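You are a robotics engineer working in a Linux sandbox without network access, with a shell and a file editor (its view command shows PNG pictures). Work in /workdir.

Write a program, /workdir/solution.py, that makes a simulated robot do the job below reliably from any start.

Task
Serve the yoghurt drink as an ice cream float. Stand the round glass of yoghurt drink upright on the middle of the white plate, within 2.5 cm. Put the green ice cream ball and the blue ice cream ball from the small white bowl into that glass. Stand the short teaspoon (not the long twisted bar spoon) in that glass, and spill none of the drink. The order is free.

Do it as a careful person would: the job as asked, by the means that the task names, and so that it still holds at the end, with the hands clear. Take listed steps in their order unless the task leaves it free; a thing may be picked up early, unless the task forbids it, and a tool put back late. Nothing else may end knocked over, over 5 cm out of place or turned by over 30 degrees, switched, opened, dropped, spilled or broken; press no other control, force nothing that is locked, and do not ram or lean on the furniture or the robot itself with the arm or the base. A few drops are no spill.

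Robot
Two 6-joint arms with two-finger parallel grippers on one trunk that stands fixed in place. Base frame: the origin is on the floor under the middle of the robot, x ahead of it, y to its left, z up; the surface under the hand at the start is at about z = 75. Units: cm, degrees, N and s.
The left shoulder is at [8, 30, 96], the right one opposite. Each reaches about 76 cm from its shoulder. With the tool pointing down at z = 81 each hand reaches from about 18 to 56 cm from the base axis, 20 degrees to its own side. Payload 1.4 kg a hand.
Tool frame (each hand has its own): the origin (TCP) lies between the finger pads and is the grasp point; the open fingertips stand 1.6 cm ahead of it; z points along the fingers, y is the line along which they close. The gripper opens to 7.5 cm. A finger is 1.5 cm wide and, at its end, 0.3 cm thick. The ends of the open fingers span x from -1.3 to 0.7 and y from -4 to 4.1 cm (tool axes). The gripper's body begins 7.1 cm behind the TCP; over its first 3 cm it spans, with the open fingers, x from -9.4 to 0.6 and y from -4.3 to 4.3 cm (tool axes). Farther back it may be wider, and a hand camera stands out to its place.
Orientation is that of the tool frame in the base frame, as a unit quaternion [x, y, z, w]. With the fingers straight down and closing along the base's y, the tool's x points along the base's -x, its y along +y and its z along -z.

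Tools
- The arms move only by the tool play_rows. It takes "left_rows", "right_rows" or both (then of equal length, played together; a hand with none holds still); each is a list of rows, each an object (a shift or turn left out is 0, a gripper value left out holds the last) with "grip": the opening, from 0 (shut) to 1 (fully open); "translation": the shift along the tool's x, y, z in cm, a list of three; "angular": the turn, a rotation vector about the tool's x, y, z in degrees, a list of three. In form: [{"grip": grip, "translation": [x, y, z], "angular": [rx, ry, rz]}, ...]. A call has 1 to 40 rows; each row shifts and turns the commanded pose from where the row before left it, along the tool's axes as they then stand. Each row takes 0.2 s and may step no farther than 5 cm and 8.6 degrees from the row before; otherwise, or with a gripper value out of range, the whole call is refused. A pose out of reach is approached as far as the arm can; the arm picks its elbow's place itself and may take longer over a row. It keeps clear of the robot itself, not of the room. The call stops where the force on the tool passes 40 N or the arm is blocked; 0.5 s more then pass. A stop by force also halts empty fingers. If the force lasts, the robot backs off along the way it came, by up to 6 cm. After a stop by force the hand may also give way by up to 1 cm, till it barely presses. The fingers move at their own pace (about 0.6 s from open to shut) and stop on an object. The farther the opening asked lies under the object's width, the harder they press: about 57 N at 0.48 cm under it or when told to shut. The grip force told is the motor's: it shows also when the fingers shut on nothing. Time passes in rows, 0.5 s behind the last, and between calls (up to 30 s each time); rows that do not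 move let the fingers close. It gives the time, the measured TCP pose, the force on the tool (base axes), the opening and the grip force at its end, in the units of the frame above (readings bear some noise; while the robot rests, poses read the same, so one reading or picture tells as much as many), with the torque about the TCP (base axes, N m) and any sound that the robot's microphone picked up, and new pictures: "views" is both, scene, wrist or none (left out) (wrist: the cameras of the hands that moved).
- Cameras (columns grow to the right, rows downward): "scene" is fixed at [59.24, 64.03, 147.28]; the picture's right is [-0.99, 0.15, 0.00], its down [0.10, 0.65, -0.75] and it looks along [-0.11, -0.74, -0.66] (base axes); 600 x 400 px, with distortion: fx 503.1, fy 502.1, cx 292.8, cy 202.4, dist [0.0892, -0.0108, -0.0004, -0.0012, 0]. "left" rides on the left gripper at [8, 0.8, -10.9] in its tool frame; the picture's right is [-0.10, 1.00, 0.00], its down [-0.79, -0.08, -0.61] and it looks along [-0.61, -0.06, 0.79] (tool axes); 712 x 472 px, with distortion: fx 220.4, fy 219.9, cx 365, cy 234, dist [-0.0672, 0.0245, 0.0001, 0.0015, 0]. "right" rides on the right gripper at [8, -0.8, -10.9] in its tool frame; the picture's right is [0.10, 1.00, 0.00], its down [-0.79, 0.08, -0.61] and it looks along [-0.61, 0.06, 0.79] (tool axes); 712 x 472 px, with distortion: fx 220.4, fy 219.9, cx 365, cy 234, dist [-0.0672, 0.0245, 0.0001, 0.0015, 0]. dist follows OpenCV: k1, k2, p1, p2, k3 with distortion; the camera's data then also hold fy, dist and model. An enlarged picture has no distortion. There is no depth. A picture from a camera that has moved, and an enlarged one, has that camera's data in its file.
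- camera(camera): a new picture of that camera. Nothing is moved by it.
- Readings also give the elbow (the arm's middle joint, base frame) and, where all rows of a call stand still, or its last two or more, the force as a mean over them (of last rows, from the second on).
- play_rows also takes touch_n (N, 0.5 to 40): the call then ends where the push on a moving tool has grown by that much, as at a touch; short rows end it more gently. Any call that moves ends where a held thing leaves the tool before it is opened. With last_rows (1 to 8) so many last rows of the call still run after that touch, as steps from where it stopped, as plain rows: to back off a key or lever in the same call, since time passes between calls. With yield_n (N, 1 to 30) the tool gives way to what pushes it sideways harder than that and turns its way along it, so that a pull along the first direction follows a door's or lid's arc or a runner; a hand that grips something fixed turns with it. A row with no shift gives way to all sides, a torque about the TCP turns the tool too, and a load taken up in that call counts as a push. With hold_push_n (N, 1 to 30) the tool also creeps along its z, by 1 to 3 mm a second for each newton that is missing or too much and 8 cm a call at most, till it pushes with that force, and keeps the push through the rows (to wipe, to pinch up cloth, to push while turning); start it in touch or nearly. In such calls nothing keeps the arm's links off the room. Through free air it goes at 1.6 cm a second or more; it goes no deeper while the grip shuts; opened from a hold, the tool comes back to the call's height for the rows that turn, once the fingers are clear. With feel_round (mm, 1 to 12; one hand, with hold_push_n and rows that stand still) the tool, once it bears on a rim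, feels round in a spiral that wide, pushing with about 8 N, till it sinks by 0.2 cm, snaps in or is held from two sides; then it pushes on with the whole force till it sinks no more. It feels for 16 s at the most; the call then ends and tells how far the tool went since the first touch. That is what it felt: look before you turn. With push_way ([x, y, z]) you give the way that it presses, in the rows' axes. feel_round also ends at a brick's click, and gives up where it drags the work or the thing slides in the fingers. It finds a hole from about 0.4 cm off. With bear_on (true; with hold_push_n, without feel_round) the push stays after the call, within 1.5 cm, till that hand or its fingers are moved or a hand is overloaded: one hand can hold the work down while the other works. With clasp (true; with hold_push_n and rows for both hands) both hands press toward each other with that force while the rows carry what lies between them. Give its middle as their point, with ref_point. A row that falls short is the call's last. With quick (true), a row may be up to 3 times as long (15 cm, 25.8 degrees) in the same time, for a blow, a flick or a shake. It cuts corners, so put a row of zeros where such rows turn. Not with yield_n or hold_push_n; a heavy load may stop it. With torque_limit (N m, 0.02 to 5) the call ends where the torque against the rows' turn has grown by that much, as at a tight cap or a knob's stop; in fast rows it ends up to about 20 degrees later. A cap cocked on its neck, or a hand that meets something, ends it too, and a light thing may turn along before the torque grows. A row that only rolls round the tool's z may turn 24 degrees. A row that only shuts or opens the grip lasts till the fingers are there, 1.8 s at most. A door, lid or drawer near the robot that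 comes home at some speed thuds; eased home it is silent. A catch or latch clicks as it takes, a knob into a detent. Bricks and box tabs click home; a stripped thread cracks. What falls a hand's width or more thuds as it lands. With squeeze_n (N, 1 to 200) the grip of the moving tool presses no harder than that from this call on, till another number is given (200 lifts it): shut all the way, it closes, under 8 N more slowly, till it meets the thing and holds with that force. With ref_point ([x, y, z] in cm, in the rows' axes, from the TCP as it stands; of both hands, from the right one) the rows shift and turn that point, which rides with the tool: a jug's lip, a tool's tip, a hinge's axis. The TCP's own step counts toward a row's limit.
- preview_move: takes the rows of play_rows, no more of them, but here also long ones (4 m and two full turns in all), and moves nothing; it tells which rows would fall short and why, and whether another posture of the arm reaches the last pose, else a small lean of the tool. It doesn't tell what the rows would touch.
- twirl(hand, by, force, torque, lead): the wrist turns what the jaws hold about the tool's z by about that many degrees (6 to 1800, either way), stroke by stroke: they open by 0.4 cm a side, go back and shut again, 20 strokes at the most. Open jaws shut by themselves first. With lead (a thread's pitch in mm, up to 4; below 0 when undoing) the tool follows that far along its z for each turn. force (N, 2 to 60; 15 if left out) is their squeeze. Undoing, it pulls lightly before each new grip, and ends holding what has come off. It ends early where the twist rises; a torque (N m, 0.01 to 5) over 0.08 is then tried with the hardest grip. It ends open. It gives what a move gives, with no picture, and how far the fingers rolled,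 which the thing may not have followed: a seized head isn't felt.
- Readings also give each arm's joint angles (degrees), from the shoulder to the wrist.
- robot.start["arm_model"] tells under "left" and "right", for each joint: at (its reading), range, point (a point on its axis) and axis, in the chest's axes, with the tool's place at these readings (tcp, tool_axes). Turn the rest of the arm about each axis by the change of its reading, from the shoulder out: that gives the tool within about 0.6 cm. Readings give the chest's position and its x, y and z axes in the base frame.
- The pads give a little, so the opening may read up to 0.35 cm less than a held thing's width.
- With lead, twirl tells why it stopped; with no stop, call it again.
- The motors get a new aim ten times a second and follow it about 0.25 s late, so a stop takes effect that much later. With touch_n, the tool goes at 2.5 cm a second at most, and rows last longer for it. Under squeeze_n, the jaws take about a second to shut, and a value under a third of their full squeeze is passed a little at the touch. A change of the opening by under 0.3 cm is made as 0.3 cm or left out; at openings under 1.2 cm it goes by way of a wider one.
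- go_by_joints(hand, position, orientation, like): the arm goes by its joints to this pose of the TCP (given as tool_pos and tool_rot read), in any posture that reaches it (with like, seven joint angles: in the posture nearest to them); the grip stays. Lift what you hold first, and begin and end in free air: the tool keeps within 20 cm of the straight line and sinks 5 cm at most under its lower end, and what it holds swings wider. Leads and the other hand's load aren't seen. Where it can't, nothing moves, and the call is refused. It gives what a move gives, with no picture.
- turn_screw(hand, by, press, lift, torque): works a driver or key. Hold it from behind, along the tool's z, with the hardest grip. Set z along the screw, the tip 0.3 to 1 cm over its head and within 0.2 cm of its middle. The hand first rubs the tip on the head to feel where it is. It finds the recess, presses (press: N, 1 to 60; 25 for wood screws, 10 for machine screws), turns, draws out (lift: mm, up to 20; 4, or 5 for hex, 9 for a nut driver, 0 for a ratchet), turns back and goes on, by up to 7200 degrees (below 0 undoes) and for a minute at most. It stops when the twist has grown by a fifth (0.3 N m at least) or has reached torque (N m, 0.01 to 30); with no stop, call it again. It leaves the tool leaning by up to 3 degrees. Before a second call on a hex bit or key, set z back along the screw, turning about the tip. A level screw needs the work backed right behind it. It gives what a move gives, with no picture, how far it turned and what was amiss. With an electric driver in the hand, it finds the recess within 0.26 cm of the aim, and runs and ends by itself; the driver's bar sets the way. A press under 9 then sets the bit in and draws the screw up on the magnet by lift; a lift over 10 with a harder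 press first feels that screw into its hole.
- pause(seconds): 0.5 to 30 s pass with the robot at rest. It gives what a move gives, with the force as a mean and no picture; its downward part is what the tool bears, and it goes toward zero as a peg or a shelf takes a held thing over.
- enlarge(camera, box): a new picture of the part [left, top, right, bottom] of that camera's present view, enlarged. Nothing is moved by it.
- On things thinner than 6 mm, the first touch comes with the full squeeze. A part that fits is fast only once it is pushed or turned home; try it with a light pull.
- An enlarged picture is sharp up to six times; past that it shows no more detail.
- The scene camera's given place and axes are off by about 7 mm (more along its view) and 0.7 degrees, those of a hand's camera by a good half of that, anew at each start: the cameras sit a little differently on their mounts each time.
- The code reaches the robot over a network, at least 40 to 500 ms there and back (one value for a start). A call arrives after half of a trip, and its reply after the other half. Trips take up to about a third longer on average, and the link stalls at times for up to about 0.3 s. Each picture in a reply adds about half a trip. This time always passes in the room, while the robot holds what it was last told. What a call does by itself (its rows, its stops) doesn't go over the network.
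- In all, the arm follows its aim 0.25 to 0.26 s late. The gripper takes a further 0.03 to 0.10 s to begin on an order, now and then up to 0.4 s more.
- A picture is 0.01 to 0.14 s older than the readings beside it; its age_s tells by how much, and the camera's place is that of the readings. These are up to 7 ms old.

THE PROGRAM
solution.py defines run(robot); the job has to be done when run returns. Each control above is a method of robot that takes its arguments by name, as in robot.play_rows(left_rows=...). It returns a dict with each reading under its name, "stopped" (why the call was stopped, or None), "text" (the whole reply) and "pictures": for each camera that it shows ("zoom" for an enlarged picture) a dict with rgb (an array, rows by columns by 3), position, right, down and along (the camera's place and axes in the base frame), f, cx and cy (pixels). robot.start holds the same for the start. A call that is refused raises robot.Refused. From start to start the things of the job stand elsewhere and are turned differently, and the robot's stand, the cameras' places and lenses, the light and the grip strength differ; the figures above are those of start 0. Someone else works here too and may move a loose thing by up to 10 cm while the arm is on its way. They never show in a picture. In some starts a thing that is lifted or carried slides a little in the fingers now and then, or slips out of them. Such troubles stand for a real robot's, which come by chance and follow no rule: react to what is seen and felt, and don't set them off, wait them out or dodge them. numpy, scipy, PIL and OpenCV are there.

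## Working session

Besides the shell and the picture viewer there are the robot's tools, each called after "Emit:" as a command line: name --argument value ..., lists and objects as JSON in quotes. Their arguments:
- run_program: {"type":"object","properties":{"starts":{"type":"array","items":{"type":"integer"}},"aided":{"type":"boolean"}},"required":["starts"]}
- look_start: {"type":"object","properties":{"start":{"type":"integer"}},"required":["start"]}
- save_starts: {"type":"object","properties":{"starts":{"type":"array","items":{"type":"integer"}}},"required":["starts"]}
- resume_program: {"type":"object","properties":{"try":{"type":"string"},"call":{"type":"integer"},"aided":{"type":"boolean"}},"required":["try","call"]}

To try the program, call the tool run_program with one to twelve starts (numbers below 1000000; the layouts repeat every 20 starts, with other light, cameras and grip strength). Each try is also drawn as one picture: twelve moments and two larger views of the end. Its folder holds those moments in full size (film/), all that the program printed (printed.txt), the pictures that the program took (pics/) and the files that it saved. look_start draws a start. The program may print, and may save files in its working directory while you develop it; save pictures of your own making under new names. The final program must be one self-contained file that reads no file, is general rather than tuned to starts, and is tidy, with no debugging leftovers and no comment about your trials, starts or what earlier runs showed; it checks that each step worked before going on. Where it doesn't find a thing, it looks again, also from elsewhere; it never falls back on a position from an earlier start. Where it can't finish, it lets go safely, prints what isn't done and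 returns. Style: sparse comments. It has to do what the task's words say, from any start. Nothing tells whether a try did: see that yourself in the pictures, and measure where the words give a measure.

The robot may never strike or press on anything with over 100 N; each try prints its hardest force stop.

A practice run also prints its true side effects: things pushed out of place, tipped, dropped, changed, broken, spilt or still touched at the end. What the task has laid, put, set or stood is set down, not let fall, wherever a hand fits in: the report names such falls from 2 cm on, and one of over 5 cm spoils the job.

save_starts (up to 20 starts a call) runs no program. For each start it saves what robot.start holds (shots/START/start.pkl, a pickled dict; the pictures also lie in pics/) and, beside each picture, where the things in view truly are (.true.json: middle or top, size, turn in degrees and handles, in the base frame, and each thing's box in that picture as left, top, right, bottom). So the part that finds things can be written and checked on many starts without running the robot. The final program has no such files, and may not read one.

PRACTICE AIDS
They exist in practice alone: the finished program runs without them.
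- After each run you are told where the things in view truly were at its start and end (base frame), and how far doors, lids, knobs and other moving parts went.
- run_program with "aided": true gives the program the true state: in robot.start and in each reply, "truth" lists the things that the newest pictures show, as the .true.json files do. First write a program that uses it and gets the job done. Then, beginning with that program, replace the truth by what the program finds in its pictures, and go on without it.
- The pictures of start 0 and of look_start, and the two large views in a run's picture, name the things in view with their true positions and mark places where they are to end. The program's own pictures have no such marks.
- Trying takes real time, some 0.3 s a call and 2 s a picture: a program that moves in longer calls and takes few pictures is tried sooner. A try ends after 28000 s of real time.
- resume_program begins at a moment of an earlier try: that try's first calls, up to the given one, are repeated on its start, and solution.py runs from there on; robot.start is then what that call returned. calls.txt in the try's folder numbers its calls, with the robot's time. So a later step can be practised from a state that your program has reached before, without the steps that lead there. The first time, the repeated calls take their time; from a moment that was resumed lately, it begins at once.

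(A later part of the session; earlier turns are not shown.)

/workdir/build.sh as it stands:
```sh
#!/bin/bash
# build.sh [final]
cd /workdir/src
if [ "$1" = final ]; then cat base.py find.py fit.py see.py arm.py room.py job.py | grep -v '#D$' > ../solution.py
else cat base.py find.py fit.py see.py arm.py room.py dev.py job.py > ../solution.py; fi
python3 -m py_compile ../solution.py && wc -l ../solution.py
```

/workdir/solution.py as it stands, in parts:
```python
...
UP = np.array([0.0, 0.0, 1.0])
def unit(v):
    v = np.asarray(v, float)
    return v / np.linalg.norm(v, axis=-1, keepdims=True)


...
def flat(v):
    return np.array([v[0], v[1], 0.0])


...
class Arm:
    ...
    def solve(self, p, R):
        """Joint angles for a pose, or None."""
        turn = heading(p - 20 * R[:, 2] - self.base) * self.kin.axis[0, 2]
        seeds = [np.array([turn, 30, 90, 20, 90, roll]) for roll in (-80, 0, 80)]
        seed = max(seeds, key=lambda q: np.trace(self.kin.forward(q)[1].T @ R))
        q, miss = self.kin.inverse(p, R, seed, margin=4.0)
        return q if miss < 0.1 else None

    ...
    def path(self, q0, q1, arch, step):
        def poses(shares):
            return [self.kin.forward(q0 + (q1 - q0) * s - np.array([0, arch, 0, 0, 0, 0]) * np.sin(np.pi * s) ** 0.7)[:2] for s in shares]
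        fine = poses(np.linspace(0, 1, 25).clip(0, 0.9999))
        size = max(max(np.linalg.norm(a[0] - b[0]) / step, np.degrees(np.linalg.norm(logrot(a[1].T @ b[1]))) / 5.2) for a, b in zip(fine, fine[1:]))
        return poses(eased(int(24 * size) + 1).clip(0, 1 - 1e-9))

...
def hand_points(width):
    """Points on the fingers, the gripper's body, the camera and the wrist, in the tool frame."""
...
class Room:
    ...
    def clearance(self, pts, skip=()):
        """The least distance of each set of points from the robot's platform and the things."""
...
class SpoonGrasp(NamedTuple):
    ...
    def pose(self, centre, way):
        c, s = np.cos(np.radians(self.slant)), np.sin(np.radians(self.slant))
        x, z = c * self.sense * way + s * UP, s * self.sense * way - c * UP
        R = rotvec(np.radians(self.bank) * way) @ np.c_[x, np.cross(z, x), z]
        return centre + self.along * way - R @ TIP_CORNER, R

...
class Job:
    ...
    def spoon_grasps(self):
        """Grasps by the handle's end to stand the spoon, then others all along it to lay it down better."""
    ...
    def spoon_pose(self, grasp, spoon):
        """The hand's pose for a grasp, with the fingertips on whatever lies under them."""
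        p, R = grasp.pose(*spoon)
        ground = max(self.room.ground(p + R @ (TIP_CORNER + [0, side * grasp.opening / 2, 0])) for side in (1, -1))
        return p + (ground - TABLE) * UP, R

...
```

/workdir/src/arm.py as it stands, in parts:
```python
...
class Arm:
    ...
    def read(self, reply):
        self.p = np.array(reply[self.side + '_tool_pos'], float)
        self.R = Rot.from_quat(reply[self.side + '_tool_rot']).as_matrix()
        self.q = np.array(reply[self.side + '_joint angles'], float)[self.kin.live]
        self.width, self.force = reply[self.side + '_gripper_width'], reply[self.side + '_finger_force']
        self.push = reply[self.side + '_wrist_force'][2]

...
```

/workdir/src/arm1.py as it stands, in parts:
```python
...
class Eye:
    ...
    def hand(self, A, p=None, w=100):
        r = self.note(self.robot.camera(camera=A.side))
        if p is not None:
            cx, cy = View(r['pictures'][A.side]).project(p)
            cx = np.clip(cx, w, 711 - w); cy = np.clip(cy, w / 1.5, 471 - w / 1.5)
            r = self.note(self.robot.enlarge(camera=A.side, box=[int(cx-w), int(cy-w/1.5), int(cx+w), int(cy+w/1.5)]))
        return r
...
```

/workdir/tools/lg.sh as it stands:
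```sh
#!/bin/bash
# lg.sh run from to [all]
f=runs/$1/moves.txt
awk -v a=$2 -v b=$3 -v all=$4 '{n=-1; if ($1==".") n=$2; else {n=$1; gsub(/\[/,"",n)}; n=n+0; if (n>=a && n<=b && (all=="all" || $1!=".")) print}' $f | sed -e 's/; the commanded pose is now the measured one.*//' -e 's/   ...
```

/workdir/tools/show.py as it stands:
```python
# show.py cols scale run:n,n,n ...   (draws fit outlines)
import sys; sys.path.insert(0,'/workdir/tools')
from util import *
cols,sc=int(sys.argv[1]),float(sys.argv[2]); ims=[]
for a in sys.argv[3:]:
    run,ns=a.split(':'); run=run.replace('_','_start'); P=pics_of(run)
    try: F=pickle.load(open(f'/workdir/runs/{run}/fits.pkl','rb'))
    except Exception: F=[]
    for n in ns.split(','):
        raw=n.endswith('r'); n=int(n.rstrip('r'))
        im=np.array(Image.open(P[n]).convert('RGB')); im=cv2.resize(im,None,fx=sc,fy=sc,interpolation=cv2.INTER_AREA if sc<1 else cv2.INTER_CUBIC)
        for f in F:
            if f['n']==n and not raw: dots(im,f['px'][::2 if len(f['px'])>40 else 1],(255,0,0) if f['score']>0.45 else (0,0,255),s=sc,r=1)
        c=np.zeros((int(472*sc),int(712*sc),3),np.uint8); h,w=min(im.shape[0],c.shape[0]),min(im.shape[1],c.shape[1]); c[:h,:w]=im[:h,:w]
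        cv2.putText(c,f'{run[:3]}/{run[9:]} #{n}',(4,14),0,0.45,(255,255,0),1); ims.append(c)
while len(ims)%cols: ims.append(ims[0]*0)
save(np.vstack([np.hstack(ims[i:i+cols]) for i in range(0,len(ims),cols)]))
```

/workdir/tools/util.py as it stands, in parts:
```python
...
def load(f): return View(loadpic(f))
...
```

View /tmp/a.png

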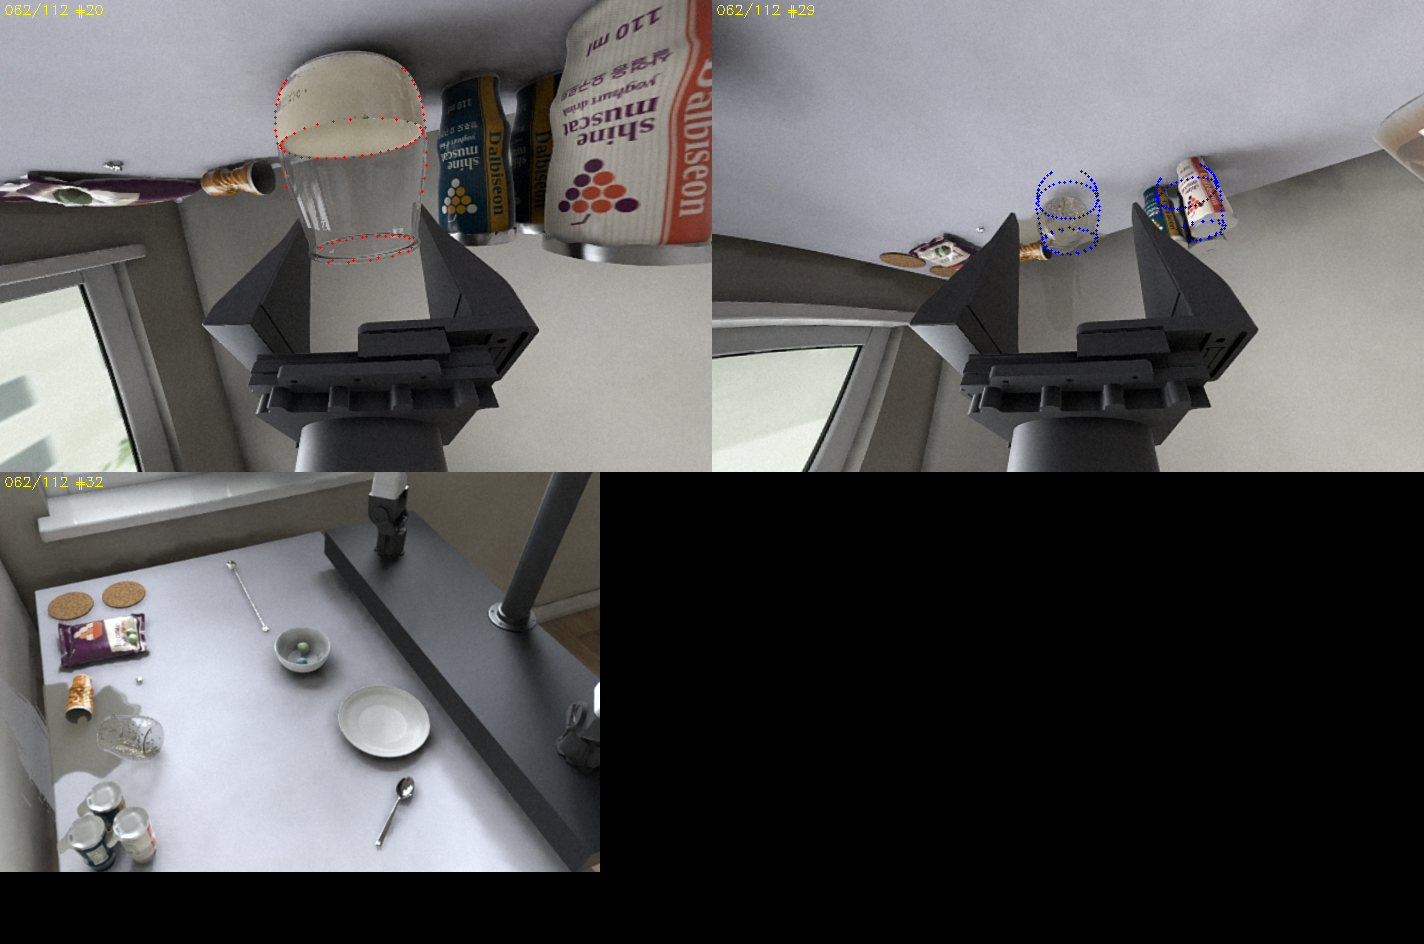

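```bash
cd /workdir; cp bak/v12_src_final/job.py src/job.py; ./build.sh final >/dev/null; cmp solution.py bak/v12_final_a.py && echo "final restored"; W=190 tools/lg.sh 062_start182 226 300 | head -70
```

```text
final restored
[227 441s] spoon touch [0.06 0.01 0.12]
[231 453s] scoop 0.69 [ 9.59 -0.7 6.59] was [9.13 0. 6.43]
[231 453s] fit glass [26.34 -6.7 76.97] tilt [1.9 3.4] score 0.67 d=[-0.36 -2.2 1.37] tcp [24.81 1.75 98.52]
[231 453s] TRUE spoon [24.5, 3.5, 92.6] yaw 133.0 tilt 76 [85.5, 99.7]
[234 458s] scoop 0.69 [ 9.6 -0.69 6.66] was [ 9.59 -0.7 6.59]
[234 458s] fit glass [26.49 -6.08 77.3 ] tilt [2.7 3.9] score 0.57 d=[-0.21 -1.58 1.7 ] tcp [27.15 -4.84 99.54]
[234 458s] fit glass [26.59 -5.65 77.17] tilt [4.9 3.6] score 0.69 d=[-0.11 -1.15 1.57] tcp [27.15 -4.84 99.54]
[234 458s] TRUE spoon [26.9, -3.2, 93.6] yaw 133.0 tilt 77 [86.5, 100.7]
[236 464s] trouble the left arm halted: stopped in row 1 (left hand): the held thing left the tool
[239 468s] fit glass [26.08 -6.2 76.04] tilt [5.1 0.7] score 0.67 d=[-0.62 -1.7 0.44] tcp [24.47 -1.07 94.04]
[239 468s] afloat [0.86, 0.39] ['blue', 'glass', 'green', 'spoon']
[240 468s] handle 0.0
[240 468s] fit plate [26.14 -6.32 75.55] tilt [-0.3 -0.2] score 0.7 d=[-0.66 -1.52 0.55] tcp [24.47 -1.07 94.04]
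[240 468s] off the middle [-0.06 0.12 0.49]
[242 471s] fit glass [25.83 -6.5 76.37] tilt [4.6 2.2] score 0.64 d=[-0.87 -2. 0.77] tcp [21.47 2.73 93.39]
[242 471s] afloat [0.81, 0.72] ['blue', 'glass', 'green', 'spoon']
[243 471s] handle 0.01
[243 471s] fit plate [25.63 -6.83 76.04] tilt [-1.1 0.2] score 0.75 d=[-1.17 -2.03 1.04] tcp [21.47 2.73 93.39]
[243 471s] off the middle [0.2 0.33 0.33]
[245 476s] fit glass [26.32 -6.33 76.38] tilt [3.8 1.7] score 0.68 d=[-0.38 -1.83 0.78] tcp [26.78 1.2 93.49]
[245 476s] afloat [0.79, 0.52] ['blue', 'glass', 'green', 'spoon']
[246 476s] handle 0.02
[246 476s] fit plate [26.53 -6.54 75.69] tilt [0.2 0. ] score 0.76 d=[-0.27 -1.74 0.69] tcp [26.78 1.2 93.49]
[246 476s] off the middle [-0.21 0.21 0.7 ]
[248 480s] fit glass [26.11 -6.16 76.22] tilt [4.3 0.5] score 0.66 d=[-0.59 -1.66 0.62] tcp [25.57 -1.82 93.63]
[248 480s] fit spoon [17.31 -6.99 75. ] 102 score 0.67 d=[-0.69 -0.89 0.4 ] -9 tcp [25.57 -1.82 93.63]
[250 487s] trouble the teaspoon is out of reach
[252 490s] fit glass [25.64 -6.78 76.37] tilt [6.4 0.6] score 0.7 d=[-1.06 -2.28 0.77] tcp [19.72 -4.32 93.29]
[252 490s] fit spoon [19.44 -0.86 75. ] -150 score 0.48 d=[1.44 5.24 0.4 ] 99 tcp [19.72 -4.32 93.29]
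[254 500s] fit glass [25.64 -6.44 76.22] tilt [5.7 0.6] score 0.75 d=[-1.06 -1.94 0.62] tcp [20.88 2.12 93.25]
[254 500s] fit spoon [19.84 -0.53 76.21] -150 score 0.49 d=[1.84 5.57 1.61] 99 tcp [20.88 2.12 93.25]
[256 510s] fit glass [25.54 -6.17 76.08] tilt [4.2 2. ] score 0.66 d=[-1.16 -1.67 0.48] tcp [22.66 -5.23 93.65]
[256 510s] fit spoon [16.86 -2.63 75. ] -138 score 0.5 d=[-1.14 3.47 0.4 ] 111 tcp [22.66 -5.23 93.65]
[258 525s] fit glass [25.15 -6.7 76.32] tilt [6.2 0.9] score 0.8 d=[-1.55 -2.2 0.72] tcp [18.99 0.33 93.28]
[258 525s] fit spoon [19.48 -0.87 76.26] -150 score 0.46 d=[1.48 5.23 1.66] 99 tcp [18.99 0.33 93.28]
[260 532s] fit glass [26.32 -5.84 76.42] tilt [5.5 0.7] score 0.67 d=[-0.38 -1.34 0.82] tcp [27.31 -2.83 93.64]
[260 532s] fit spoon [20.77 0.35 76.31] -156 score 0.55 d=[2.77 6.45 1.71] 93 tcp [27.31 -2.83 93.64]
[262 544s] fit glass [25.66 -6.73 76.46] tilt [ 4.1 -0.1] score 0.7 d=[-1.04 -2.23 0.86] tcp [22.44 3.44 93.38]
[262 544s] fit spoon [20.15 -0.52 76.33] -156 score 0.54 d=[2.15 5.58 1.73] 93 tcp [22.44 3.44 93.38]
[265 557s] guess spoon False 0.47 [ 24.2 -27.2] d=[ 6.2 -21.1]
[265 557s] guess spoon False 0.39 [15.8 4.2] d=[-2.2 10.3]
[267 567s] guess spoon False 0.59 [18.8 -4.2] d=[0.8 1.9]
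[267 567s] guess spoon False 0.54 [54.6 47.4] d=[36.6 53.5]
[268 567s] guess spoon True 0.43 [60.8 50. ] d=[42.8 56.1]
[270 582s] guess spoon False 0.47 [15.8 4.2] d=[-2.2 10.3]
[270 582s] guess spoon False 0.43 [18.8 -4.2] d=[0.8 1.9]
[271 582s] guess spoon True 0.36 [ 39.2 -35. ] d=[ 21.2 -28.9]
[271 582s] guess spoon True 0.34 [15.4 53.2] d=[-2.6 59.3]
[273 598s] guess spoon False 0.47 [16. 4.] d=[-2. 10.1]
[273 598s] guess spoon False 0.44 [18.8 -4.2] d=[0.8 1.9]
[274 598s] guess spoon True 0.56 [17.4 25.2] d=[-0.6 31.3]
[274 598s] guess spoon True 0.45 [16.8 32.2] d=[-1.2 38.3]
[277 618s] guess spoon False 0.49 [ 24.6 -26.8] d=[ 6.6 -20.7]
[277 618s] guess spoon False 0.37 [15.8 4.2] d=[-2.2 10.3]
[278 618s] guess spoon True 0.4 [32.6 0. ] d=[14.6 6.1]
[278 618s] guess spoon True 0.36 [53.8 54. ] d=[35.8 60.1]
[280 633s] guess spoon False 0.5 [ 24.4 -27. ] d=[ 6.4 -20.9]
[280 633s] guess spoon False 0.38 [15.8 4.2] d=[-2.2 10.3]
[281 633s] guess spoon True 0.41 [32.2 -1.4] d=[14.2 4.7]
[281 633s] guess spoon True 0.4 [ 27.2 -31. ] d=[ 9.2 -24.9]
[283 648s] guess spoon False 0.5 [ 24.6 -27.2] d=[ 6.6 -21.1]
[283 648s] guess spoon False 0.4 [15.4 50.8] d=[-2.6 56.9]
[284 648s] guess spoon True 0.41 [ 16.8 -20.4] d=[ -1.2 -14.3]
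[284 648s] guess spoon True 0.36 [ 16.8 -11.6] d=[-1.2 -5.5]
[288 675s] fit glass [26.97 -5.11 76.44] tilt [-0.2 1.9] score 0.73 d=[ 0.27 -0.61 0.84] tcp [ 20.94 -10.94 103.62]
[288 675s] fit spoon [18.5 -6.89 75. ] 108 score 0.73 d=[ 0.5 -0.79 0.4 ] -3 tcp [ 20.94 -10.94 103.62]
[290 682s] trouble the teaspoon is out of reach
[292 687s] fit glass [27.12 -4.97 76.14] tilt [-0.8 1.7] score 0.67 d=[ 0.42 -0.47 0.54] tcp [ 19.89 -10.26 93.56]
[292 687s] fit spoon [18.62 -6.76 75. ] 108 score 0.75 d=[ 0.62 -0.66 0.4 ] -3 tcp [ 19.89 -10.26 93.56]
[294 694s] trouble the teaspoon is out of reach
```

```bash
cd /workdir; W=190 tools/lg.sh 062_start182 228 237 all | head -30; echo; W=190 tools/lg.sh 062_start182 396 424 all | head -60
```

```text
 . 228 l n=6 p=[40.03 13.27 76.82] lag=[ 0.17 -0.84 1.26] [-0.6 -1.9 -0.8] F=[-0.9, -0.1, 5.0] w=0.7 31.3 
 . 229 l n=13 p=[39.43 14.12 87.15] lag=[-0.43 0.01 -0.59] [ 0.9 0.7 -0.6] F=[-0.6, 1.0, -2.9] w=0.7 31.0 
 . 230 l n=26 p=[24.78 1.77 98.54] lag=[-0.28 0.15 0.01] [ 0.4 0.2 -0.4] F=[1.9, -2.3, 1.4] w=0.7 29.8 
[231 453s] scoop 0.69 [ 9.59 -0.7 6.59] was [9.13 0. 6.43]
[231 453s] fit glass [26.34 -6.7 76.97] tilt [1.9 3.4] score 0.67 d=[-0.36 -2.2 1.37] tcp [24.81 1.75 98.52]
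[231 453s] TRUE spoon [24.5, 3.5, 92.6] yaw 133.0 tilt 76 [85.5, 99.7]
 . 232 l n=7 p=[26.69 -4.35 99.19] lag=[-0.62 0.41 -0.15] [ 0.2 0.5 -0.7] F=[-4.0, 4.6, -2.9] w=0.7 30.3 
 . 233 l n=2 p=[27.12 -4.81 99.55] lag=[-0.54 0.21 0.04] [-0.3 0.1 -0.7] F=[-2.7, 3.1, -1.5] w=0.7 30.4 
[234 458s] scoop 0.69 [ 9.6 -0.69 6.66] was [ 9.59 -0.7 6.59]
[234 458s] fit glass [26.49 -6.08 77.3 ] tilt [2.7 3.9] score 0.57 d=[-0.21 -1.58 1.7 ] tcp [27.15 -4.84 99.54]
[234 458s] fit glass [26.59 -5.65 77.17] tilt [4.9 3.6] score 0.69 d=[-0.11 -1.15 1.57] tcp [27.15 -4.84 99.54]
[234 458s] TRUE spoon [26.9, -3.2, 93.6] yaw 133.0 tilt 77 [86.5, 100.7]
 . 235 l n=4 p=[27.25 -5. 99.64] lag=[-1.64 2.85 0.16] [-0.3 0. -0.6] F=[0.2, 0.2, 0.6] w=0.0 45.9 stopped in row 1 (left hand): the held thing left the tool
[236 464s] trouble the left arm halted: stopped in row 1 (left hand): the held thing left the tool
 . 237 l n=10 p=[ 22.07 7.65 102.55] lag=[-0.17 0. -0.06] [-0.1 0.2 -0.1] F=[-2.3, 4.4, -2.8] w=0.0 46.4 

 . 396 l n=8 p=[ 18.51 7.83 103.5 ] lag=[ 0.16 -0.34 0.13] [0. 0.2 0.4] F=[1.1, -3.1, 2.6] w=7.49 0.0 
[397 1152s] fit spoon [19.76 -2.87 77.29] -150 score 0.47 d=[1.76 3.23 2.69] 99 tcp [ 18.53 7.85 103.48]
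 . 398 l n=5 p=[21.5 0.33 93.74] lag=[0.12 0.06 0.24] [-0.4 -0.2 -0.3] F=[2.7, -2.1, 1.9] w=7.49 0.1 
[399 1162s] fit glass [25.96 -6.46 76.49] tilt [ 5.5 -1. ] score 0.7 d=[-0.74 -1.96 0.89] tcp [21.5 0.36 93.74]
[399 1162s] fit spoon [20.56 -0.28 76.35] -156 score 0.57 d=[2.56 5.82 1.75] 93 tcp [21.5 0.36 93.74]
 . 400 l n=11 p=[23.59 -5.84 93.58] lag=[0.22 0.3 0.05] [ 0.2 0.1 -0.3] F=[-3.6, 7.1, -2.8] w=7.49 0.0 
 . 402 l n=18 p=[23.85 1.56 88.62] lag=[ 0.09 0.07 -0.23] [ 0.6 -0. -0.3] F=[4.1, -3.8, -0.4] w=3.2 0.0 
[403 1173s] fit glass [25.51 -5.74 76.19] tilt [6.2 3.5] score 0.65 d=[-1.19 -1.24 0.59] tcp [23.84 1.56 88.6 ]
[403 1173s] fit spoon [19.34 -0.08 75. ] -146 score 0.51 d=[1.34 6.02 0.4 ] 103 tcp [23.84 1.56 88.6 ]
[403 1173s] spoon plan left (-3.9, 12, 1, 11, False)
[403 1173s] place (array([31.34, 11.92, 75. ]), array([-0.83, -0.56, 0. ]))
 . 404 l n=6 p=[22.21 2.26 83.76] lag=[ 0.12 0.1 -0.16] [ 0.5 0.3 -0.1] F=[3.0, -1.5, -1.6] w=3.2 0.2 
[405 1178s] fit glass [25.61 -6.46 76.04] tilt [5.5 2.5] score 0.56 d=[-1.09 -1.96 0.44] tcp [22.2 2.25 83.76]
[405 1178s] fit spoon [19.41 -0.63 75. ] -145 score 0.46 d=[1.41 5.47 0.4 ] 104 tcp [22.2 2.25 83.76]
 . 406 l n=3 p=[22.2 2.27 83.76] lag=[ 0.11 0.11 -0.16] [ 0.5 0.3 -0.1] F=[2.7, -1.5, 0.2] w=3.2 0.0 
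 . 407 l n=4 p=[22.46 1.56 80.78] lag=[ 0.36 -0.06 0.5 ] [-0.4 -0.4 -0.4] F=[-0.8, 2.1, 2.9] w=3.2 0.1 
 . 408 l n=2 p=[22.23 1.75 80.26] lag=[0.27 0.02 0.38] [-0.4 -0.3 -0.3] F=[0.5, 1.0, 2.0] w=3.2 0.0 
 . 409 l n=2 p=[22.28 1.74 79.85] lag=[0.33 0.03 0.37] [-0.3 -0.2 -0.3] F=[-0.3, 0.1, 1.3] w=3.2 0.0 
 . 410 l n=2 p=[22.32 1.65 79.47] lag=[ 0.41 -0.06 0.39] [-0.3 -0.2 -0.3] F=[-0.1, 1.1, 1.6] w=3.2 0.0 
 . 411 l n=2 p=[22.26 1.7 79.12] lag=[ 0.41 -0.06 0.44] [-0.4 -0.3 -0.3] F=[-1.0, 2.4, 2.3] w=3.2 0.0 
 . 412 l n=2 p=[22.25 1.67 78.71] lag=[ 0.43 -0.1 0.43] [-0.4 -0.3 -0.3] F=[-0.4, 2.0, 3.6] w=3.2 0.0 
 . 413 l n=2 p=[22.34 1.64 78.53] lag=[ 0.54 -0.17 0.65] [-0.6 -0.5 -0.3] F=[1.7, 1.0, 6.6] w=3.2 0.1 
 . 414 l n=2 p=[22.34 1.38 78.39] lag=[ 0.61 -0.48 0.91] [-1.4 -0.8 -0.3] F=[0.6, 1.2, 5.7] w=3.2 0.1 
[414 1189s] spoon touch [ 0.12 -0.35 -0.23]
 . 415 l n=6 p=[22.35 0.75 78.63] lag=[ 0.62 -1.11 1.15] [-3.4 -1.1 -1.3] F=[0.2, 0.1, 4.1] w=1.17 21.5 
 . 416 l n=7 p=[25.44 1.67 79.85] lag=[-1.11 -0.19 0.37] [-0.8 1.5 -2.1] F=[-5.7, 1.2, 2.1] w=0.62 22.4 
 . 417 l n=4 p=[26.21 1.9 82.47] lag=[-0.34 0.04 -0.29] [-0. 0.8 -0.6] F=[-1.8, 1.8, -2.2] w=0.0 45.8 stopped in row 4 (left hand): the held thing left the tool
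[418 1197s] trouble the left arm halted: stopped in row 4 (left hand): the held thing left the tool
 . 419 l n=18 p=[24.16 4.84 93.16] lag=[ 0.05 0.04 -0.34] [-0. 0.5 1. ] F=[0.1, 1.0, -1.9] w=7.49 0.1 
[420 1202s] fit glass [29.81 -6.82 76.08] tilt [3.7 2.5] score 0.67 d=[-1.69 -1.82 0.48] tcp [24.17 4.88 93.13]
[420 1202s] fit spoon [16.29 -6.44 75. ] 102 score 0.59 d=[-1.71 -0.34 0.4 ] -9 tcp [24.17 4.88 93.13]
 . 421 l n=9 p=[ 21.59 -12.46 93.9 ] lag=[0.29 0.06 0.36] [-0.1 -0.5 0.8] F=[-2.6, 5.6, -2.7] w=7.49 0.0 
[422 1209s] trouble the teaspoon is out of reach
 . 423 l n=7 p=[ 15.95 3.93 102.41] lag=[-0.03 -0.3 -0.2 ] [-0.3 0.1 -0.5] F=[1.6, -2.8, 2.7] w=7.49 0.1 
 . 424 l n=23 p=[ 23.41 51.82 103.15] lag=[-0.35 0.64 0.54] [0.5 0. 0.3] F=[-0.6, -3.0, -1.0] w=7.49 0.1 
[424 1218s] spent {'play_rows': (273, 1702), 'camera': (145, 372), 'pause': (3, 15), 'enlarge': (3, 7)} 2754
```

```bash
cd /workdir; python3 tools/show.py 2 1.0 062_182:248,277,292,399,403,420
```

```text
(no output)
```

View /tmp/a.png

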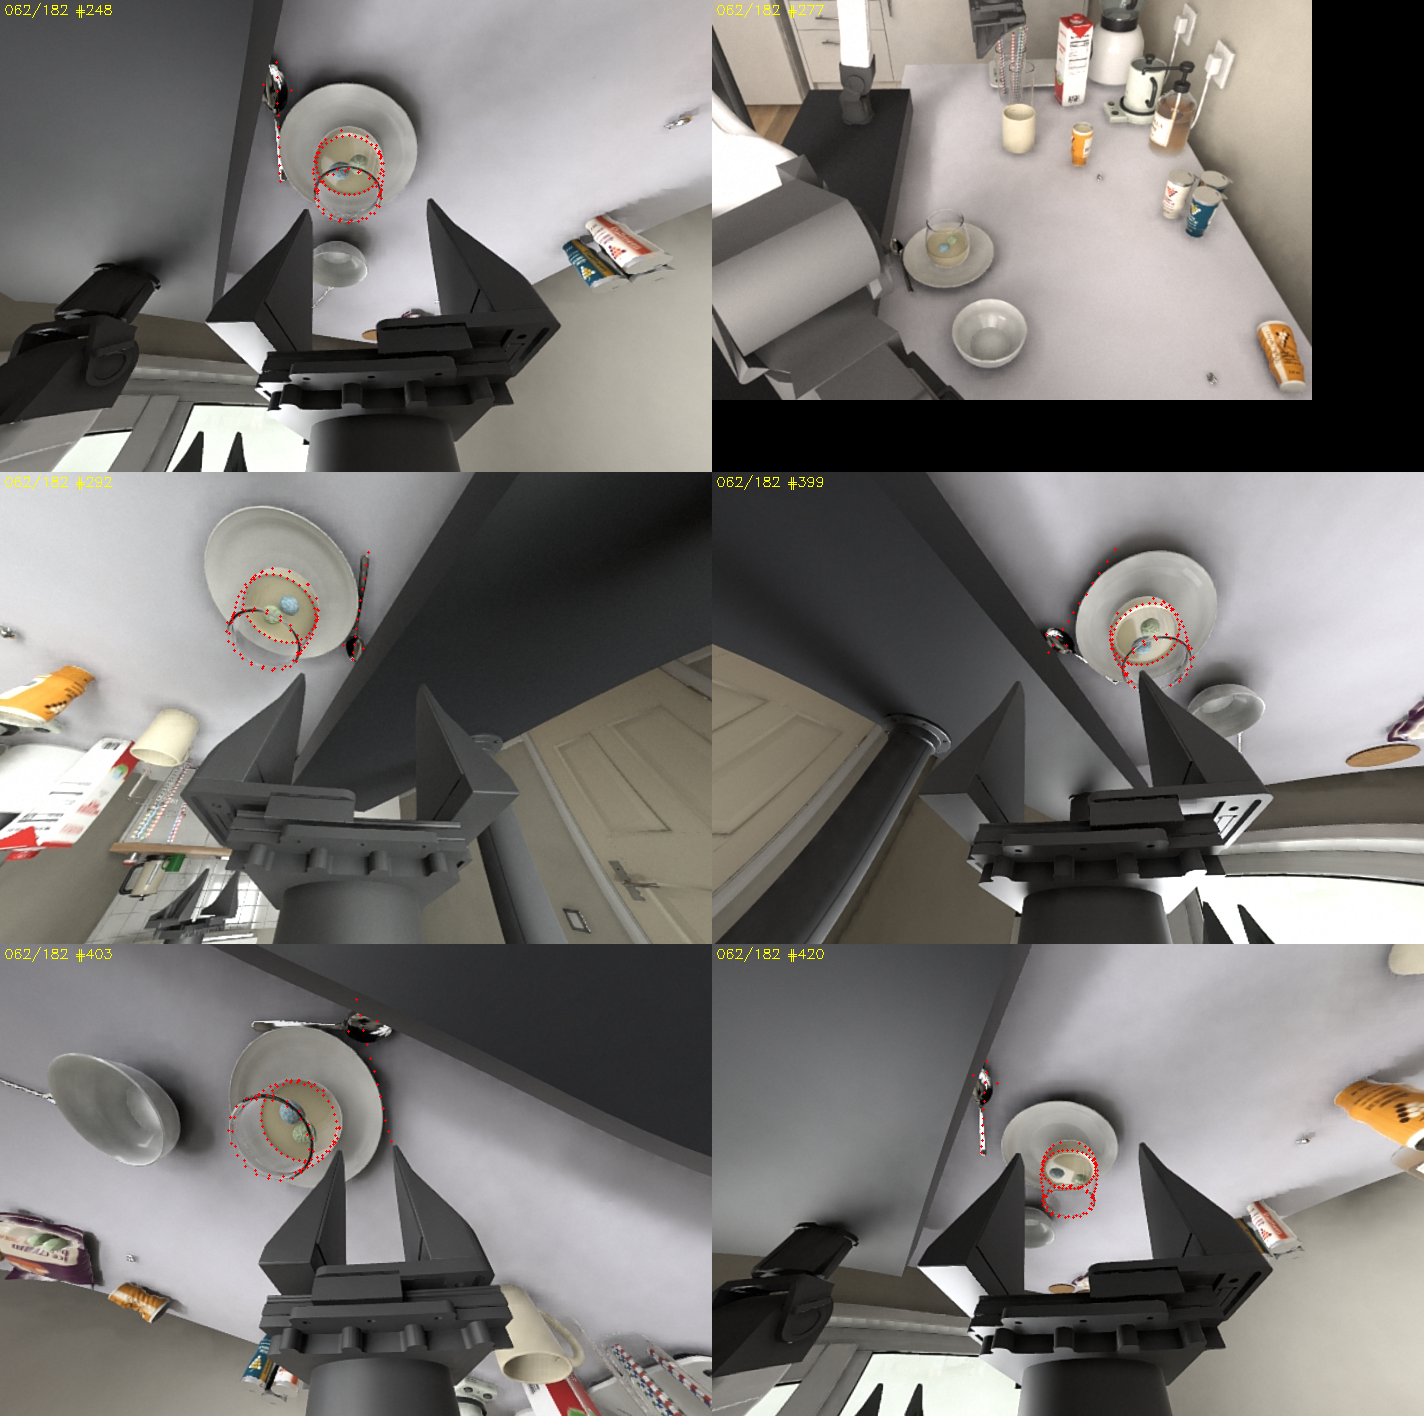

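```bash
cd /workdir; cat src/find.py | sed -n 1,188p
```

```text
TABLE = 75.0
PLATFORM = np.array([[-30, -43, 0], [16, 43, 84]])
PLATE_R, PLATE_H, PLATE_FLOOR = 8.42, 1.9, 0.6
BOWL_R, BOWL_H, BOWL_FLOOR = 5.8, 4.6, 0.5
BALLS, BALL_R, BALL_IN_HAND = ('green', 'blue'), 1.2, np.array([-0.1, 0, 0.9])
GLASS_Z = np.array([0, 0.3, 0.8, 1.5, 2.2, 3, 4, 5, 6, 7, 8, 8.8])
GLASS_R = np.array([2.66, 3.22, 3.6, 3.88, 3.99, 4.03, 4.0, 3.88, 3.68, 3.45, 3.22, 3.08])
RIM_R, RIM_H, DRINK_R, DRINK_H = 3.1, 9.05, 3.8, 3.2
SPOON_L = 14.0


def channels(rgb):
    """Log brightness, yellowness and greenness."""
    r, g, b = np.log(rgb.astype(np.float32) + 12).transpose(2, 0, 1)
    return np.dstack([(r + g + b) / 3, (r + g) / 2 - b, g - (r + b) / 2])


def tinge(colour, d):
    """How far a difference in those channels looks like a ball's colour: 0 to 1."""
    cold, warm = d[..., 2] - d[..., 1] / 2, d[..., 1] + 2 * d[..., 2] / 3
    return (np.minimum(cold / 0.06, warm / 0.2) if colour == 'green' else np.minimum(cold / 0.15, -d[..., 1] / 0.15)).clip(0, 1)


def blur(img, sigma):
    return cv2.GaussianBlur(img, (0, 0), sigma)


def correlate(img, kernel):
    return cv2.filter2D(img.astype(np.float32), -1, kernel.astype(np.float32), borderType=cv2.BORDER_CONSTANT)


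class Plan:
    """A picture resampled onto level planes; rows run along x, columns along y."""

    def __init__(self, view, xs=(12, 90), ys=(-55, 60), cell=0.2):
        self.view, self.cell = view, cell
        self.x, self.y = np.arange(*xs, cell), np.arange(*ys, cell)
        self.source = channels(view.rgb)
        centre = np.array([self.x.mean(), self.y.mean(), TABLE])
        per_cell = view.K[0, 0] * cell / np.linalg.norm(centre - view.p)
        if per_cell > 1.5:
            self.source = blur(self.source, 0.4 * per_cell)

    @classmethod
    def around(cls, view, centre, reach, cell):
        return cls(view, (centre[0] - reach, centre[0] + reach), (centre[1] - reach, centre[1] + reach), cell)

    def distance(self, centre):
        return np.hypot(self.x[:, None] - centre[0], self.y - centre[1])

    def points(self, z):
        return np.stack(np.broadcast_arrays(self.x[:, None], self.y[None], z), -1)

    def covered(self, z):
        """How far each place lies behind the edge of the robot's platform, as the camera sees it."""
        pts, eye = self.points(z), self.view.p
        overhead = pts + (eye - pts) * np.clip((PLATFORM[1, 2] - z) / (eye[2] - z), 0, 1)
        return np.minimum(PLATFORM[1, 0] - np.minimum(pts[..., 0] + 1, overhead[..., 0]), PLATFORM[1, 1] - np.abs(overhead[..., 1]))

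    def layer(self, z):
        pts = self.points(z)
        px = self.view.project(pts).astype(np.float32)
        img = cv2.remap(self.source, px[..., 0], px[..., 1], cv2.INTER_LINEAR, borderMode=cv2.BORDER_REPLICATE)
        return img, self.view.sees(pts, 2) & (self.covered(z) < 0)

    def offsets(self, reach):
        a = np.arange(-np.ceil(reach / self.cell), np.ceil(reach / self.cell) + 1) * self.cell
        return np.meshgrid(a, a, indexing='ij')

    def ring(self, z, radius, floor=0.012):
        """How well the edges round each place follow a level circle: 1 at most."""
        img, seen = self.layer(z)
        g = blur(img[..., 0], 0.8)
        gx, gy = cv2.Sobel(g, -1, 0, 1) / 8, cv2.Sobel(g, -1, 1, 0) / 8
        norm = seen / (blur(gx * gx + gy * gy, 1.0) + floor ** 2)
        dx, dy = self.offsets(radius + 1)
        k = np.exp(-0.5 * ((np.hypot(dx, dy) - radius) / (0.8 * self.cell)) ** 2)
        k, a = k / k.sum(), 2 * np.arctan2(dy, dx)
        return correlate((gx * gx - gy * gy) * norm, k * np.cos(a)) + correlate(2 * gx * gy * norm, k * np.sin(a))

    def disc(self, img, outer, inner=-1.0):
        r = np.hypot(*self.offsets(outer))
        k = (r <= outer) & (r > inner)
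        return correlate(img, k / k.sum())

    def peaks(self, score, count=3, apart=4.0):
        score, out = score.copy(), []
        for _ in range(count):
            i, j = np.unravel_index(score.argmax(), score.shape)
            out.append((float(score[i, j]), np.array([self.x[i], self.y[j]])))
            score[self.distance(out[-1][1]) < apart] = -np.inf
        return out

    def table_colour(self):
        img, seen = self.layer(TABLE)
        return np.median(img[seen] if seen.any() else self.source.reshape(-1, 3), axis=0)

    def plate(self):
        return self.ring(TABLE + PLATE_H, PLATE_R)

    def bowl(self):
        img, _ = self.layer(TABLE + BOWL_H)
        return self.ring(TABLE + BOWL_H, BOWL_R - 0.1) * np.minimum(self.disc(self.plain(img), BOWL_R - 0.8) / 0.3, 1)

    def glass(self, foot=TABLE):
        ref = self.table_colour()
        img, seen = self.layer(foot + DRINK_H)
        d = img - ref
        drink = np.clip(np.maximum(d[..., 1] / 0.2, (img[..., 0] - 5.35) / 0.1), 0, 1) * (d[..., 0] > -0.3) * (d[..., 1] < 0.6) * seen
        fill = self.disc(drink, DRINK_R - 0.5)
        return fill * (self.ring(foot + RIM_H, RIM_R) + self.ring(foot + DRINK_H, DRINK_R)).clip(0)

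    def plain(self, img):
        """How much each place looks like bare counter or white china."""
        d = img - self.table_colour()
        gx, gy = np.gradient(blur(img[..., 0], 0.2 / self.cell), self.cell)
        odd = (d[..., 0] / 0.7) ** 4 + (d[..., 1] / 0.16) ** 2 + (d[..., 2] / 0.08) ** 2 + (gx * gx + gy * gy) / 0.35 ** 2
        return np.exp(-odd)

    def tint(self, colour, z):
        img, seen = self.layer(z)
        return tinge(colour, img - self.table_colour()) * seen

    def ball(self, colour, z):
        img, tint = self.layer(z)[0], self.tint(colour, z)
        spot = self.disc(tint, BALL_R - 0.2) - 1.5 * self.disc(tint, BALL_R + 1.6, BALL_R + 0.7)
        return spot * np.minimum(self.disc(self.plain(img), BALL_R + 3, BALL_R + 0.7) / 0.5, 1)

    def median(self, img, reach):
        scale, offset = np.array([40, 80, 80]), np.array([0, 128, 128])
        levels = (img * scale + offset).round().clip(0, 255).astype(np.uint8)
        return (cv2.medianBlur(levels, 2 * int(reach / self.cell) + 1) - offset) / scale

    def marks(self, img, fine):
        """How far each place stands out, and how plain it is. With fine, shadows and dishes count as background."""
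        if fine:
            mark = np.tanh(((img - self.median(img, 0.8)) ** 2).sum(-1) / 0.11 ** 2)
            return mark, 1 - mark
        ground = np.where([True, False, False], self.median(img, 3.5), self.table_colour())
        mark = np.tanh(((img - ground) ** 2).sum(-1) / 0.2 ** 2)
        for score, centre in self.peaks(self.plate(), 1):
            if score > 0.6:
                mark *= np.where(np.abs(self.distance(centre) - PLATE_R) < 1.0, 0.5, 1)
        return mark, self.plain(img)

    def spoons(self, where, z=TABLE, fine=False, headings=None):
        """The likeliest teaspoons, each as score, middle and way from handle to bowl. A part may lie under the platform.

        With headings, the spoon is one that has already been told from the bar spoon.
        """
        (img, seen), depth = self.layer(z + 0.7), self.covered(z + 0.7)
        mark, plain = self.marks(img, fine)
        mark = mark * self.view.sees(self.points(z + 0.7), 2) * (depth < 1.2)
        under, clear = depth > -0.5, seen & (depth < -2)
        metal, plain = np.where(under, 0.55, mark), plain * clear
        dx, dy = self.offsets(SPOON_L / 2 + 3)
        best, heading = np.full(seen.shape, -1.0), np.zeros(seen.shape)

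        def mean(img, part):
            return correlate(img, part / part.sum())
        for h in np.radians(range(0, 360, 6) if headings is None else headings):
            u, v = dx * np.cos(h) + dy * np.sin(h), dy * np.cos(h) - dx * np.sin(h)
            oval, off, handle = np.hypot((u - 4.8) / 2.15, v / 1.45), np.abs(v), (u > -6.6) & (u < 1.8)
            neck, grip = mean(metal, handle & (u > -2) & (off < 0.22)), mean(metal, handle & (u < -2) & (off < 0.3))
            flank = np.maximum(*(mean(mark, handle & (side * v > 0.8) & (side * v < 1.6)) for side in (1, -1)))
            beyond = np.maximum(*(mean(mark, (side * u > 7.7) & (side * u < 10) & (off < 0.4)) for side in (1, -1)))
            cup = mean(metal, oval < 0.9) - mean(mark, (oval > 1.3) & (oval < 1.8))
            around = (np.abs(u) < 9.5) & (off < 3.5) & (oval > 1.5) & ((off > 1.3) | (u < -8))
            score = cup.clip(0) ** 0.4 * ((neck - flank).clip(0) * (grip - flank).clip(0) * (grip - 0.7 * beyond).clip(0)) ** 0.2
            score *= np.minimum((mean(plain, around) + 0.05) / (0.75 * mean(clear, around) + 0.07), 1)
            score *= (4 - 5 * mean(under, (np.abs(u) < 7) & (off < 0.3))).clip(0, 1) * (1 - 0.2 * mean(under, oval < 0.9))
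            heading[score > best], best = h, np.maximum(best, score)
        for score, xy in self.peaks(best * where, 3, 6.0):
            h = heading.flat[self.distance(xy).argmin()]
            way = np.array([np.cos(h), np.sin(h), 0])
            if headings is not None or not self.long_stem(mark, xy + 4.8 * way[:2], h):
                yield score, np.r_[xy, z], way

    def long_stem(self, mark, scoop, heading):
        """Whether the stem runs on past where a teaspoon's would end."""
        angle = heading + np.radians(np.linspace(-12, 12, 33))[:, None, None]
        back, aside = np.arange(3, 17, 0.25)[:, None], np.array([-0.9, 0, 0.9])
        x, y = scoop[0] - back * np.cos(angle) - aside * np.sin(angle), scoop[1] - back * np.sin(angle) + aside * np.cos(angle)
        across = map_coordinates(mark, [(x - self.x[0]) / self.cell, (y - self.y[0]) / self.cell], order=1)
        ridge = across[..., 1] - across[..., ::2].max(-1)
        ridge = ridge[ridge.sum(1).argmax()]
        return ridge[back[:, 0] > 13].mean() > max(0.4 * ridge[back[:, 0] < 11].mean(), 0.1)
```

```bash
cd /workdir; ls /tmp/*.py tools; cat > /tmp/c1.py <<'EOF'
import sys,pickle,time,numpy as np
sys.path.insert(0,'/workdir')
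import solution as S
from solution import *
np.set_printoptions(precision=2,suppress=True)
class R:
    start=pickle.load(open('/workdir/shots/2/start.pkl','rb'))
job=Job(R())
job.room.at={'plate':np.array([26.8,-4.8,75.]),'glass':np.array([26.7,-4.5,75.6]),'bowl':np.array([34,-24,75.])}
h=np.radians(111); spoon=(np.array([18.0,-6.1,75.]),np.array([np.cos(h),np.sin(h),0]))
def why(grasp,spoon,spare=-0.45,rise=11):
    (p,Rr),hand=job.spoon_pose(grasp,spoon),hand_points(grasp.opening)
    pts,out=p+hand@Rr.T,max(spare,0.1)*unit(flat(p-grasp.arm.base))
    upper=pts[hand[:,2]<-2]
    return round(float(job.room.clearance(upper,('plate',))-1.2-spare),2),round(float(job.room.clearance(np.vstack([upper,pts+1.5*UP]))-0.6-spare/2),2),[grasp.arm.solve(p+d,Rr) is not None for d in (out-UP,out+rise*UP,-out)],round(p[2]-grasp.pose(*spoon)[0][2],2)
res=[(why(g,spoon),g.arm.side,g[1:]) for g in job.spoon_grasps()]
res=[r for r in res if all(r[0][2])]
for r in sorted(res,key=lambda r:-min(r[0][:2]))[:14]: print(r)
EOF
python3 /tmp/c1.py
```

```text
/tmp/bz.py
/tmp/c112.py
/tmp/c2.py
/tmp/c3.py
/tmp/cams.py
/tmp/e.py
/tmp/f.py
/tmp/f1.py
/tmp/g.py
/tmp/g1.py
/tmp/g2.py
/tmp/g3.py
/tmp/g4.py
/tmp/h1.py
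/tmp/h2.py
/tmp/h3.py
/tmp/holds.py
/tmp/inhand.py
/tmp/job_keep.py
/tmp/k.py
/tmp/m117.py
/tmp/m2.py
/tmp/m3.py
/tmp/map.py
/tmp/mv.py
/tmp/p.py
/tmp/p1.py
/tmp/p2.py
/tmp/p3.py
/tmp/p4.py
/tmp/pin.py
/tmp/q1.py
/tmp/q2.py
/tmp/q3.py
/tmp/q4.py
/tmp/q5.py
/tmp/q6.py
/tmp/r.py
/tmp/r1.py
/tmp/rod.py
/tmp/rod2.py
/tmp/rod3.py
/tmp/rod_data.py
/tmp/s1.py
/tmp/s114.py
/tmp/s1b.py
/tmp/s2.py
/tmp/solution_v3.py
/tmp/sp.py
/tmp/sp_data.py
/tmp/sp_det.py
/tmp/sp_det2.py
/tmp/sp_fit.py
/tmp/sp_view.py
/tmp/t1.py
/tmp/t10.py
/tmp/t11.py
/tmp/t12.py
/tmp/t13.py
/tmp/t14.py
/tmp/t15.py
/tmp/t16.py
/tmp/t17.py
/tmp/t2.py
/tmp/t20.py
/tmp/t21.py
/tmp/t22.py
/tmp/t23.py
/tmp/t24.py
/tmp/t3.py
/tmp/t4.py
/tmp/t5.py
/tmp/t6.py
/tmp/t7.py
/tmp/t8.py
/tmp/t9.py
/tmp/unused.py
/tmp/w1.py
/tmp/w2.py
/tmp/w3.py
/tmp/w4.py

tools:
ed.py
ends.py
lg.sh
mont.py
pose.py
resume.sh
show.py
summ.py
tile.py
util.py
((0.42, 0.51, [True, True, True], np.float64(1.62)), 'right', (-3.9, 24, 1, 11, False))
((0.34, 0.59, [True, True, True], np.float64(1.64)), 'right', (-3.9, 24, 1, 18, False))
((0.1, 0.48, [True, True, True], np.float64(1.81)), 'right', (-5.5, 24, 1, 11, False))
((-0.15, 0.18, [True, True, True], np.float64(1.81)), 'right', (-5.5, -24, -1, 11, False))
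((-0.2, 0.18, [True, True, True], np.float64(1.62)), 'right', (-3.9, 12, 1, 11, False))
((-0.4, -0.02, [True, True, True], np.float64(1.83)), 'right', (-5.5, 24, 1, 18, False))
((-0.41, -0.04, [True, True, True], np.float64(1.8)), 'right', (-5.5, 24, 1, 0, False))
((-0.5, -0.12, [True, True, True], np.float64(1.62)), 'right', (-3.9, -24, -1, 11, False))
((-0.8, -0.43, [True, True, True], np.float64(1.64)), 'right', (-3.9, -24, -1, 18, False))
((-0.85, -0.47, [True, True, True], np.float64(1.81)), 'right', (-5.5, -12, -1, 11, False))
((-0.89, -0.88, [True, True, True], np.float64(1.81)), 'right', (1.5, 24, 1, 18, False))
((-0.9, -0.53, [True, True, True], np.float64(1.64)), 'right', (-3.9, 12, 1, 18, False))
((-0.9, -0.53, [True, True, True], np.float64(1.8)), 'right', (-5.5, -24, -1, 0, False))
((-0.91, -0.53, [True, True, True], np.float64(1.55)), 'right', (-1, 24, 1, 11, False))
```

```bash
cd /workdir; cat > /tmp/c4.py <<'EOF'
import glob,pickle,re,numpy as np
np.set_printoptions(precision=1,suppress=True)
n=tot=0
for d in sorted(glob.glob('runs/0[3-6]*')):
    try: F=pickle.load(open(d+'/fits.pkl','rb')); L=open(d+'/moves.txt').read().split('\n')
    except Exception: continue
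    if not any('fit spoon' in l for l in L): continue
    tot+=1; held=False
    for l in L:
        if 'spoon touch' in l: held=True
        if held and 'trouble' in l and ('left the tool' in l or 'lost its load' in l):
            k=int(l[1:].split()[0]); held=False
            G=[f for f in F if f['n']>k and f['name']=='spoon' and f['truth']['spoon'] and f['truth']['glass']]
            if not G: print(d[5:],k,'in glass?'); continue
            t=G[0]['truth']; s=np.array(t['spoon']['centre']); g=np.array(t['glass']['centre'])
            n+=1
            print(d[5:].replace('start',''),k,'spoon',s,'yaw',t['spoon']['yaw'],'tilt',t['spoon']['tilt'],'glass',g[:2],'dist %.1f'%np.hypot(*(s-g)[:2]))
print(n,tot)
EOF
python3 /tmp/c4.py
```

```text
034_44 190 spoon [24.7 14.7 75.7] yaw -169.0 tilt 18 glass [44.4 -6.1] dist 28.6
034_start44 241 in glass?
036_51 215 spoon [25.1 11.6 75.7] yaw -100.0 tilt 13 glass [ 33.7 -10.1] dist 23.3
036_53 172 spoon [36.9 28.  75.8] yaw 133.0 tilt 176 glass [33.3  8. ] dist 20.3
038_40 169 spoon [31.5 24.9 75.7] yaw 98.0 tilt 13 glass [34.4  3.1] dist 22.0
038_59 226 spoon [46.1 11.7 75.7] yaw -82.0 tilt 0 glass [25.5 -0.2] dist 23.8
041_117 226 spoon [29.7 25.1 75.7] yaw -84.0 tilt 0 glass [31.1  2.3] dist 22.8
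043_120 185 spoon [38.6  7.1 77. ] yaw 145.0 tilt 176 glass [34.2  3. ] dist 6.0
043_127 217 spoon [36.8 19.7 75.7] yaw -70.0 tilt 0 glass [41.8 -6.7] dist 26.9
050_136 183 spoon [26.8 23.8 75.7] yaw 104.0 tilt 18 glass [40.8  2. ] dist 25.9
050_136 206 spoon [25.6 23.2 75.7] yaw 110.0 tilt 13 glass [40.8  2. ] dist 26.1
050_136 228 spoon [32.9 19.6 75.7] yaw 63.0 tilt 13 glass [40.8  2. ] dist 19.3
050_141 250 spoon [43.6  8.3 75.7] yaw 112.0 tilt 18 glass [39.4 -7.5] dist 16.3
050_142 130 spoon [42.5 17.5 75.7] yaw 84.0 tilt 13 glass [26.4 -4.6] dist 27.3
052_152 223 spoon [41.5 26.2 75.7] yaw -144.0 tilt 0 glass [26.5  7.9] dist 23.7
052_152 244 spoon [41.5 26.2 75.7] yaw -144.0 tilt 0 glass [26.5  7.9] dist 23.7
052_153 146 spoon [36.2 31.4 75.7] yaw 140.0 tilt 13 glass [33.  8.] dist 23.6
052_155 212 spoon [34.  -2.1 77. ] yaw 106.0 tilt 16 glass [37.9  4.2] dist 7.4
059_148 128 spoon [28.8 16.2 75.7] yaw -86.0 tilt 5 glass [ 31.  -16.1] dist 32.4
059_155 228 spoon [28.6 31.1 75.7] yaw 89.0 tilt 13 glass [37.7  4.6] dist 28.0
059_165 128 spoon [31.  21.9 75.7] yaw -82.0 tilt 5 glass [47.5 -2.6] dist 29.5
062_115 181 spoon [28.6 15.6 75.7] yaw 162.0 tilt 13 glass [37.7  4.1] dist 14.7
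062_115 252 spoon [30.2 18.4 75.7] yaw -139.0 tilt 13 glass [37.7  4.1] dist 16.1
062_121 231 spoon [33.   7.8 75.7] yaw 50.0 tilt 13 glass [39.  -7.5] dist 16.4
062_141 140 spoon [40.3 10.2 75.7] yaw -75.0 tilt 5 glass [39.2 -7.6] dist 17.8
062_141 197 spoon [ 29.6 -14.4  75.8] yaw -30.0 tilt 176 glass [39.2 -7.6] dist 11.8
062_182 236 spoon [18.  -6.1 75.7] yaw 111.0 tilt 18 glass [26.7 -4.5] dist 8.8
062_182 418 spoon [18.  -6.1 75.7] yaw 111.0 tilt 18 glass [31.5 -5. ] dist 13.5
27 104
```

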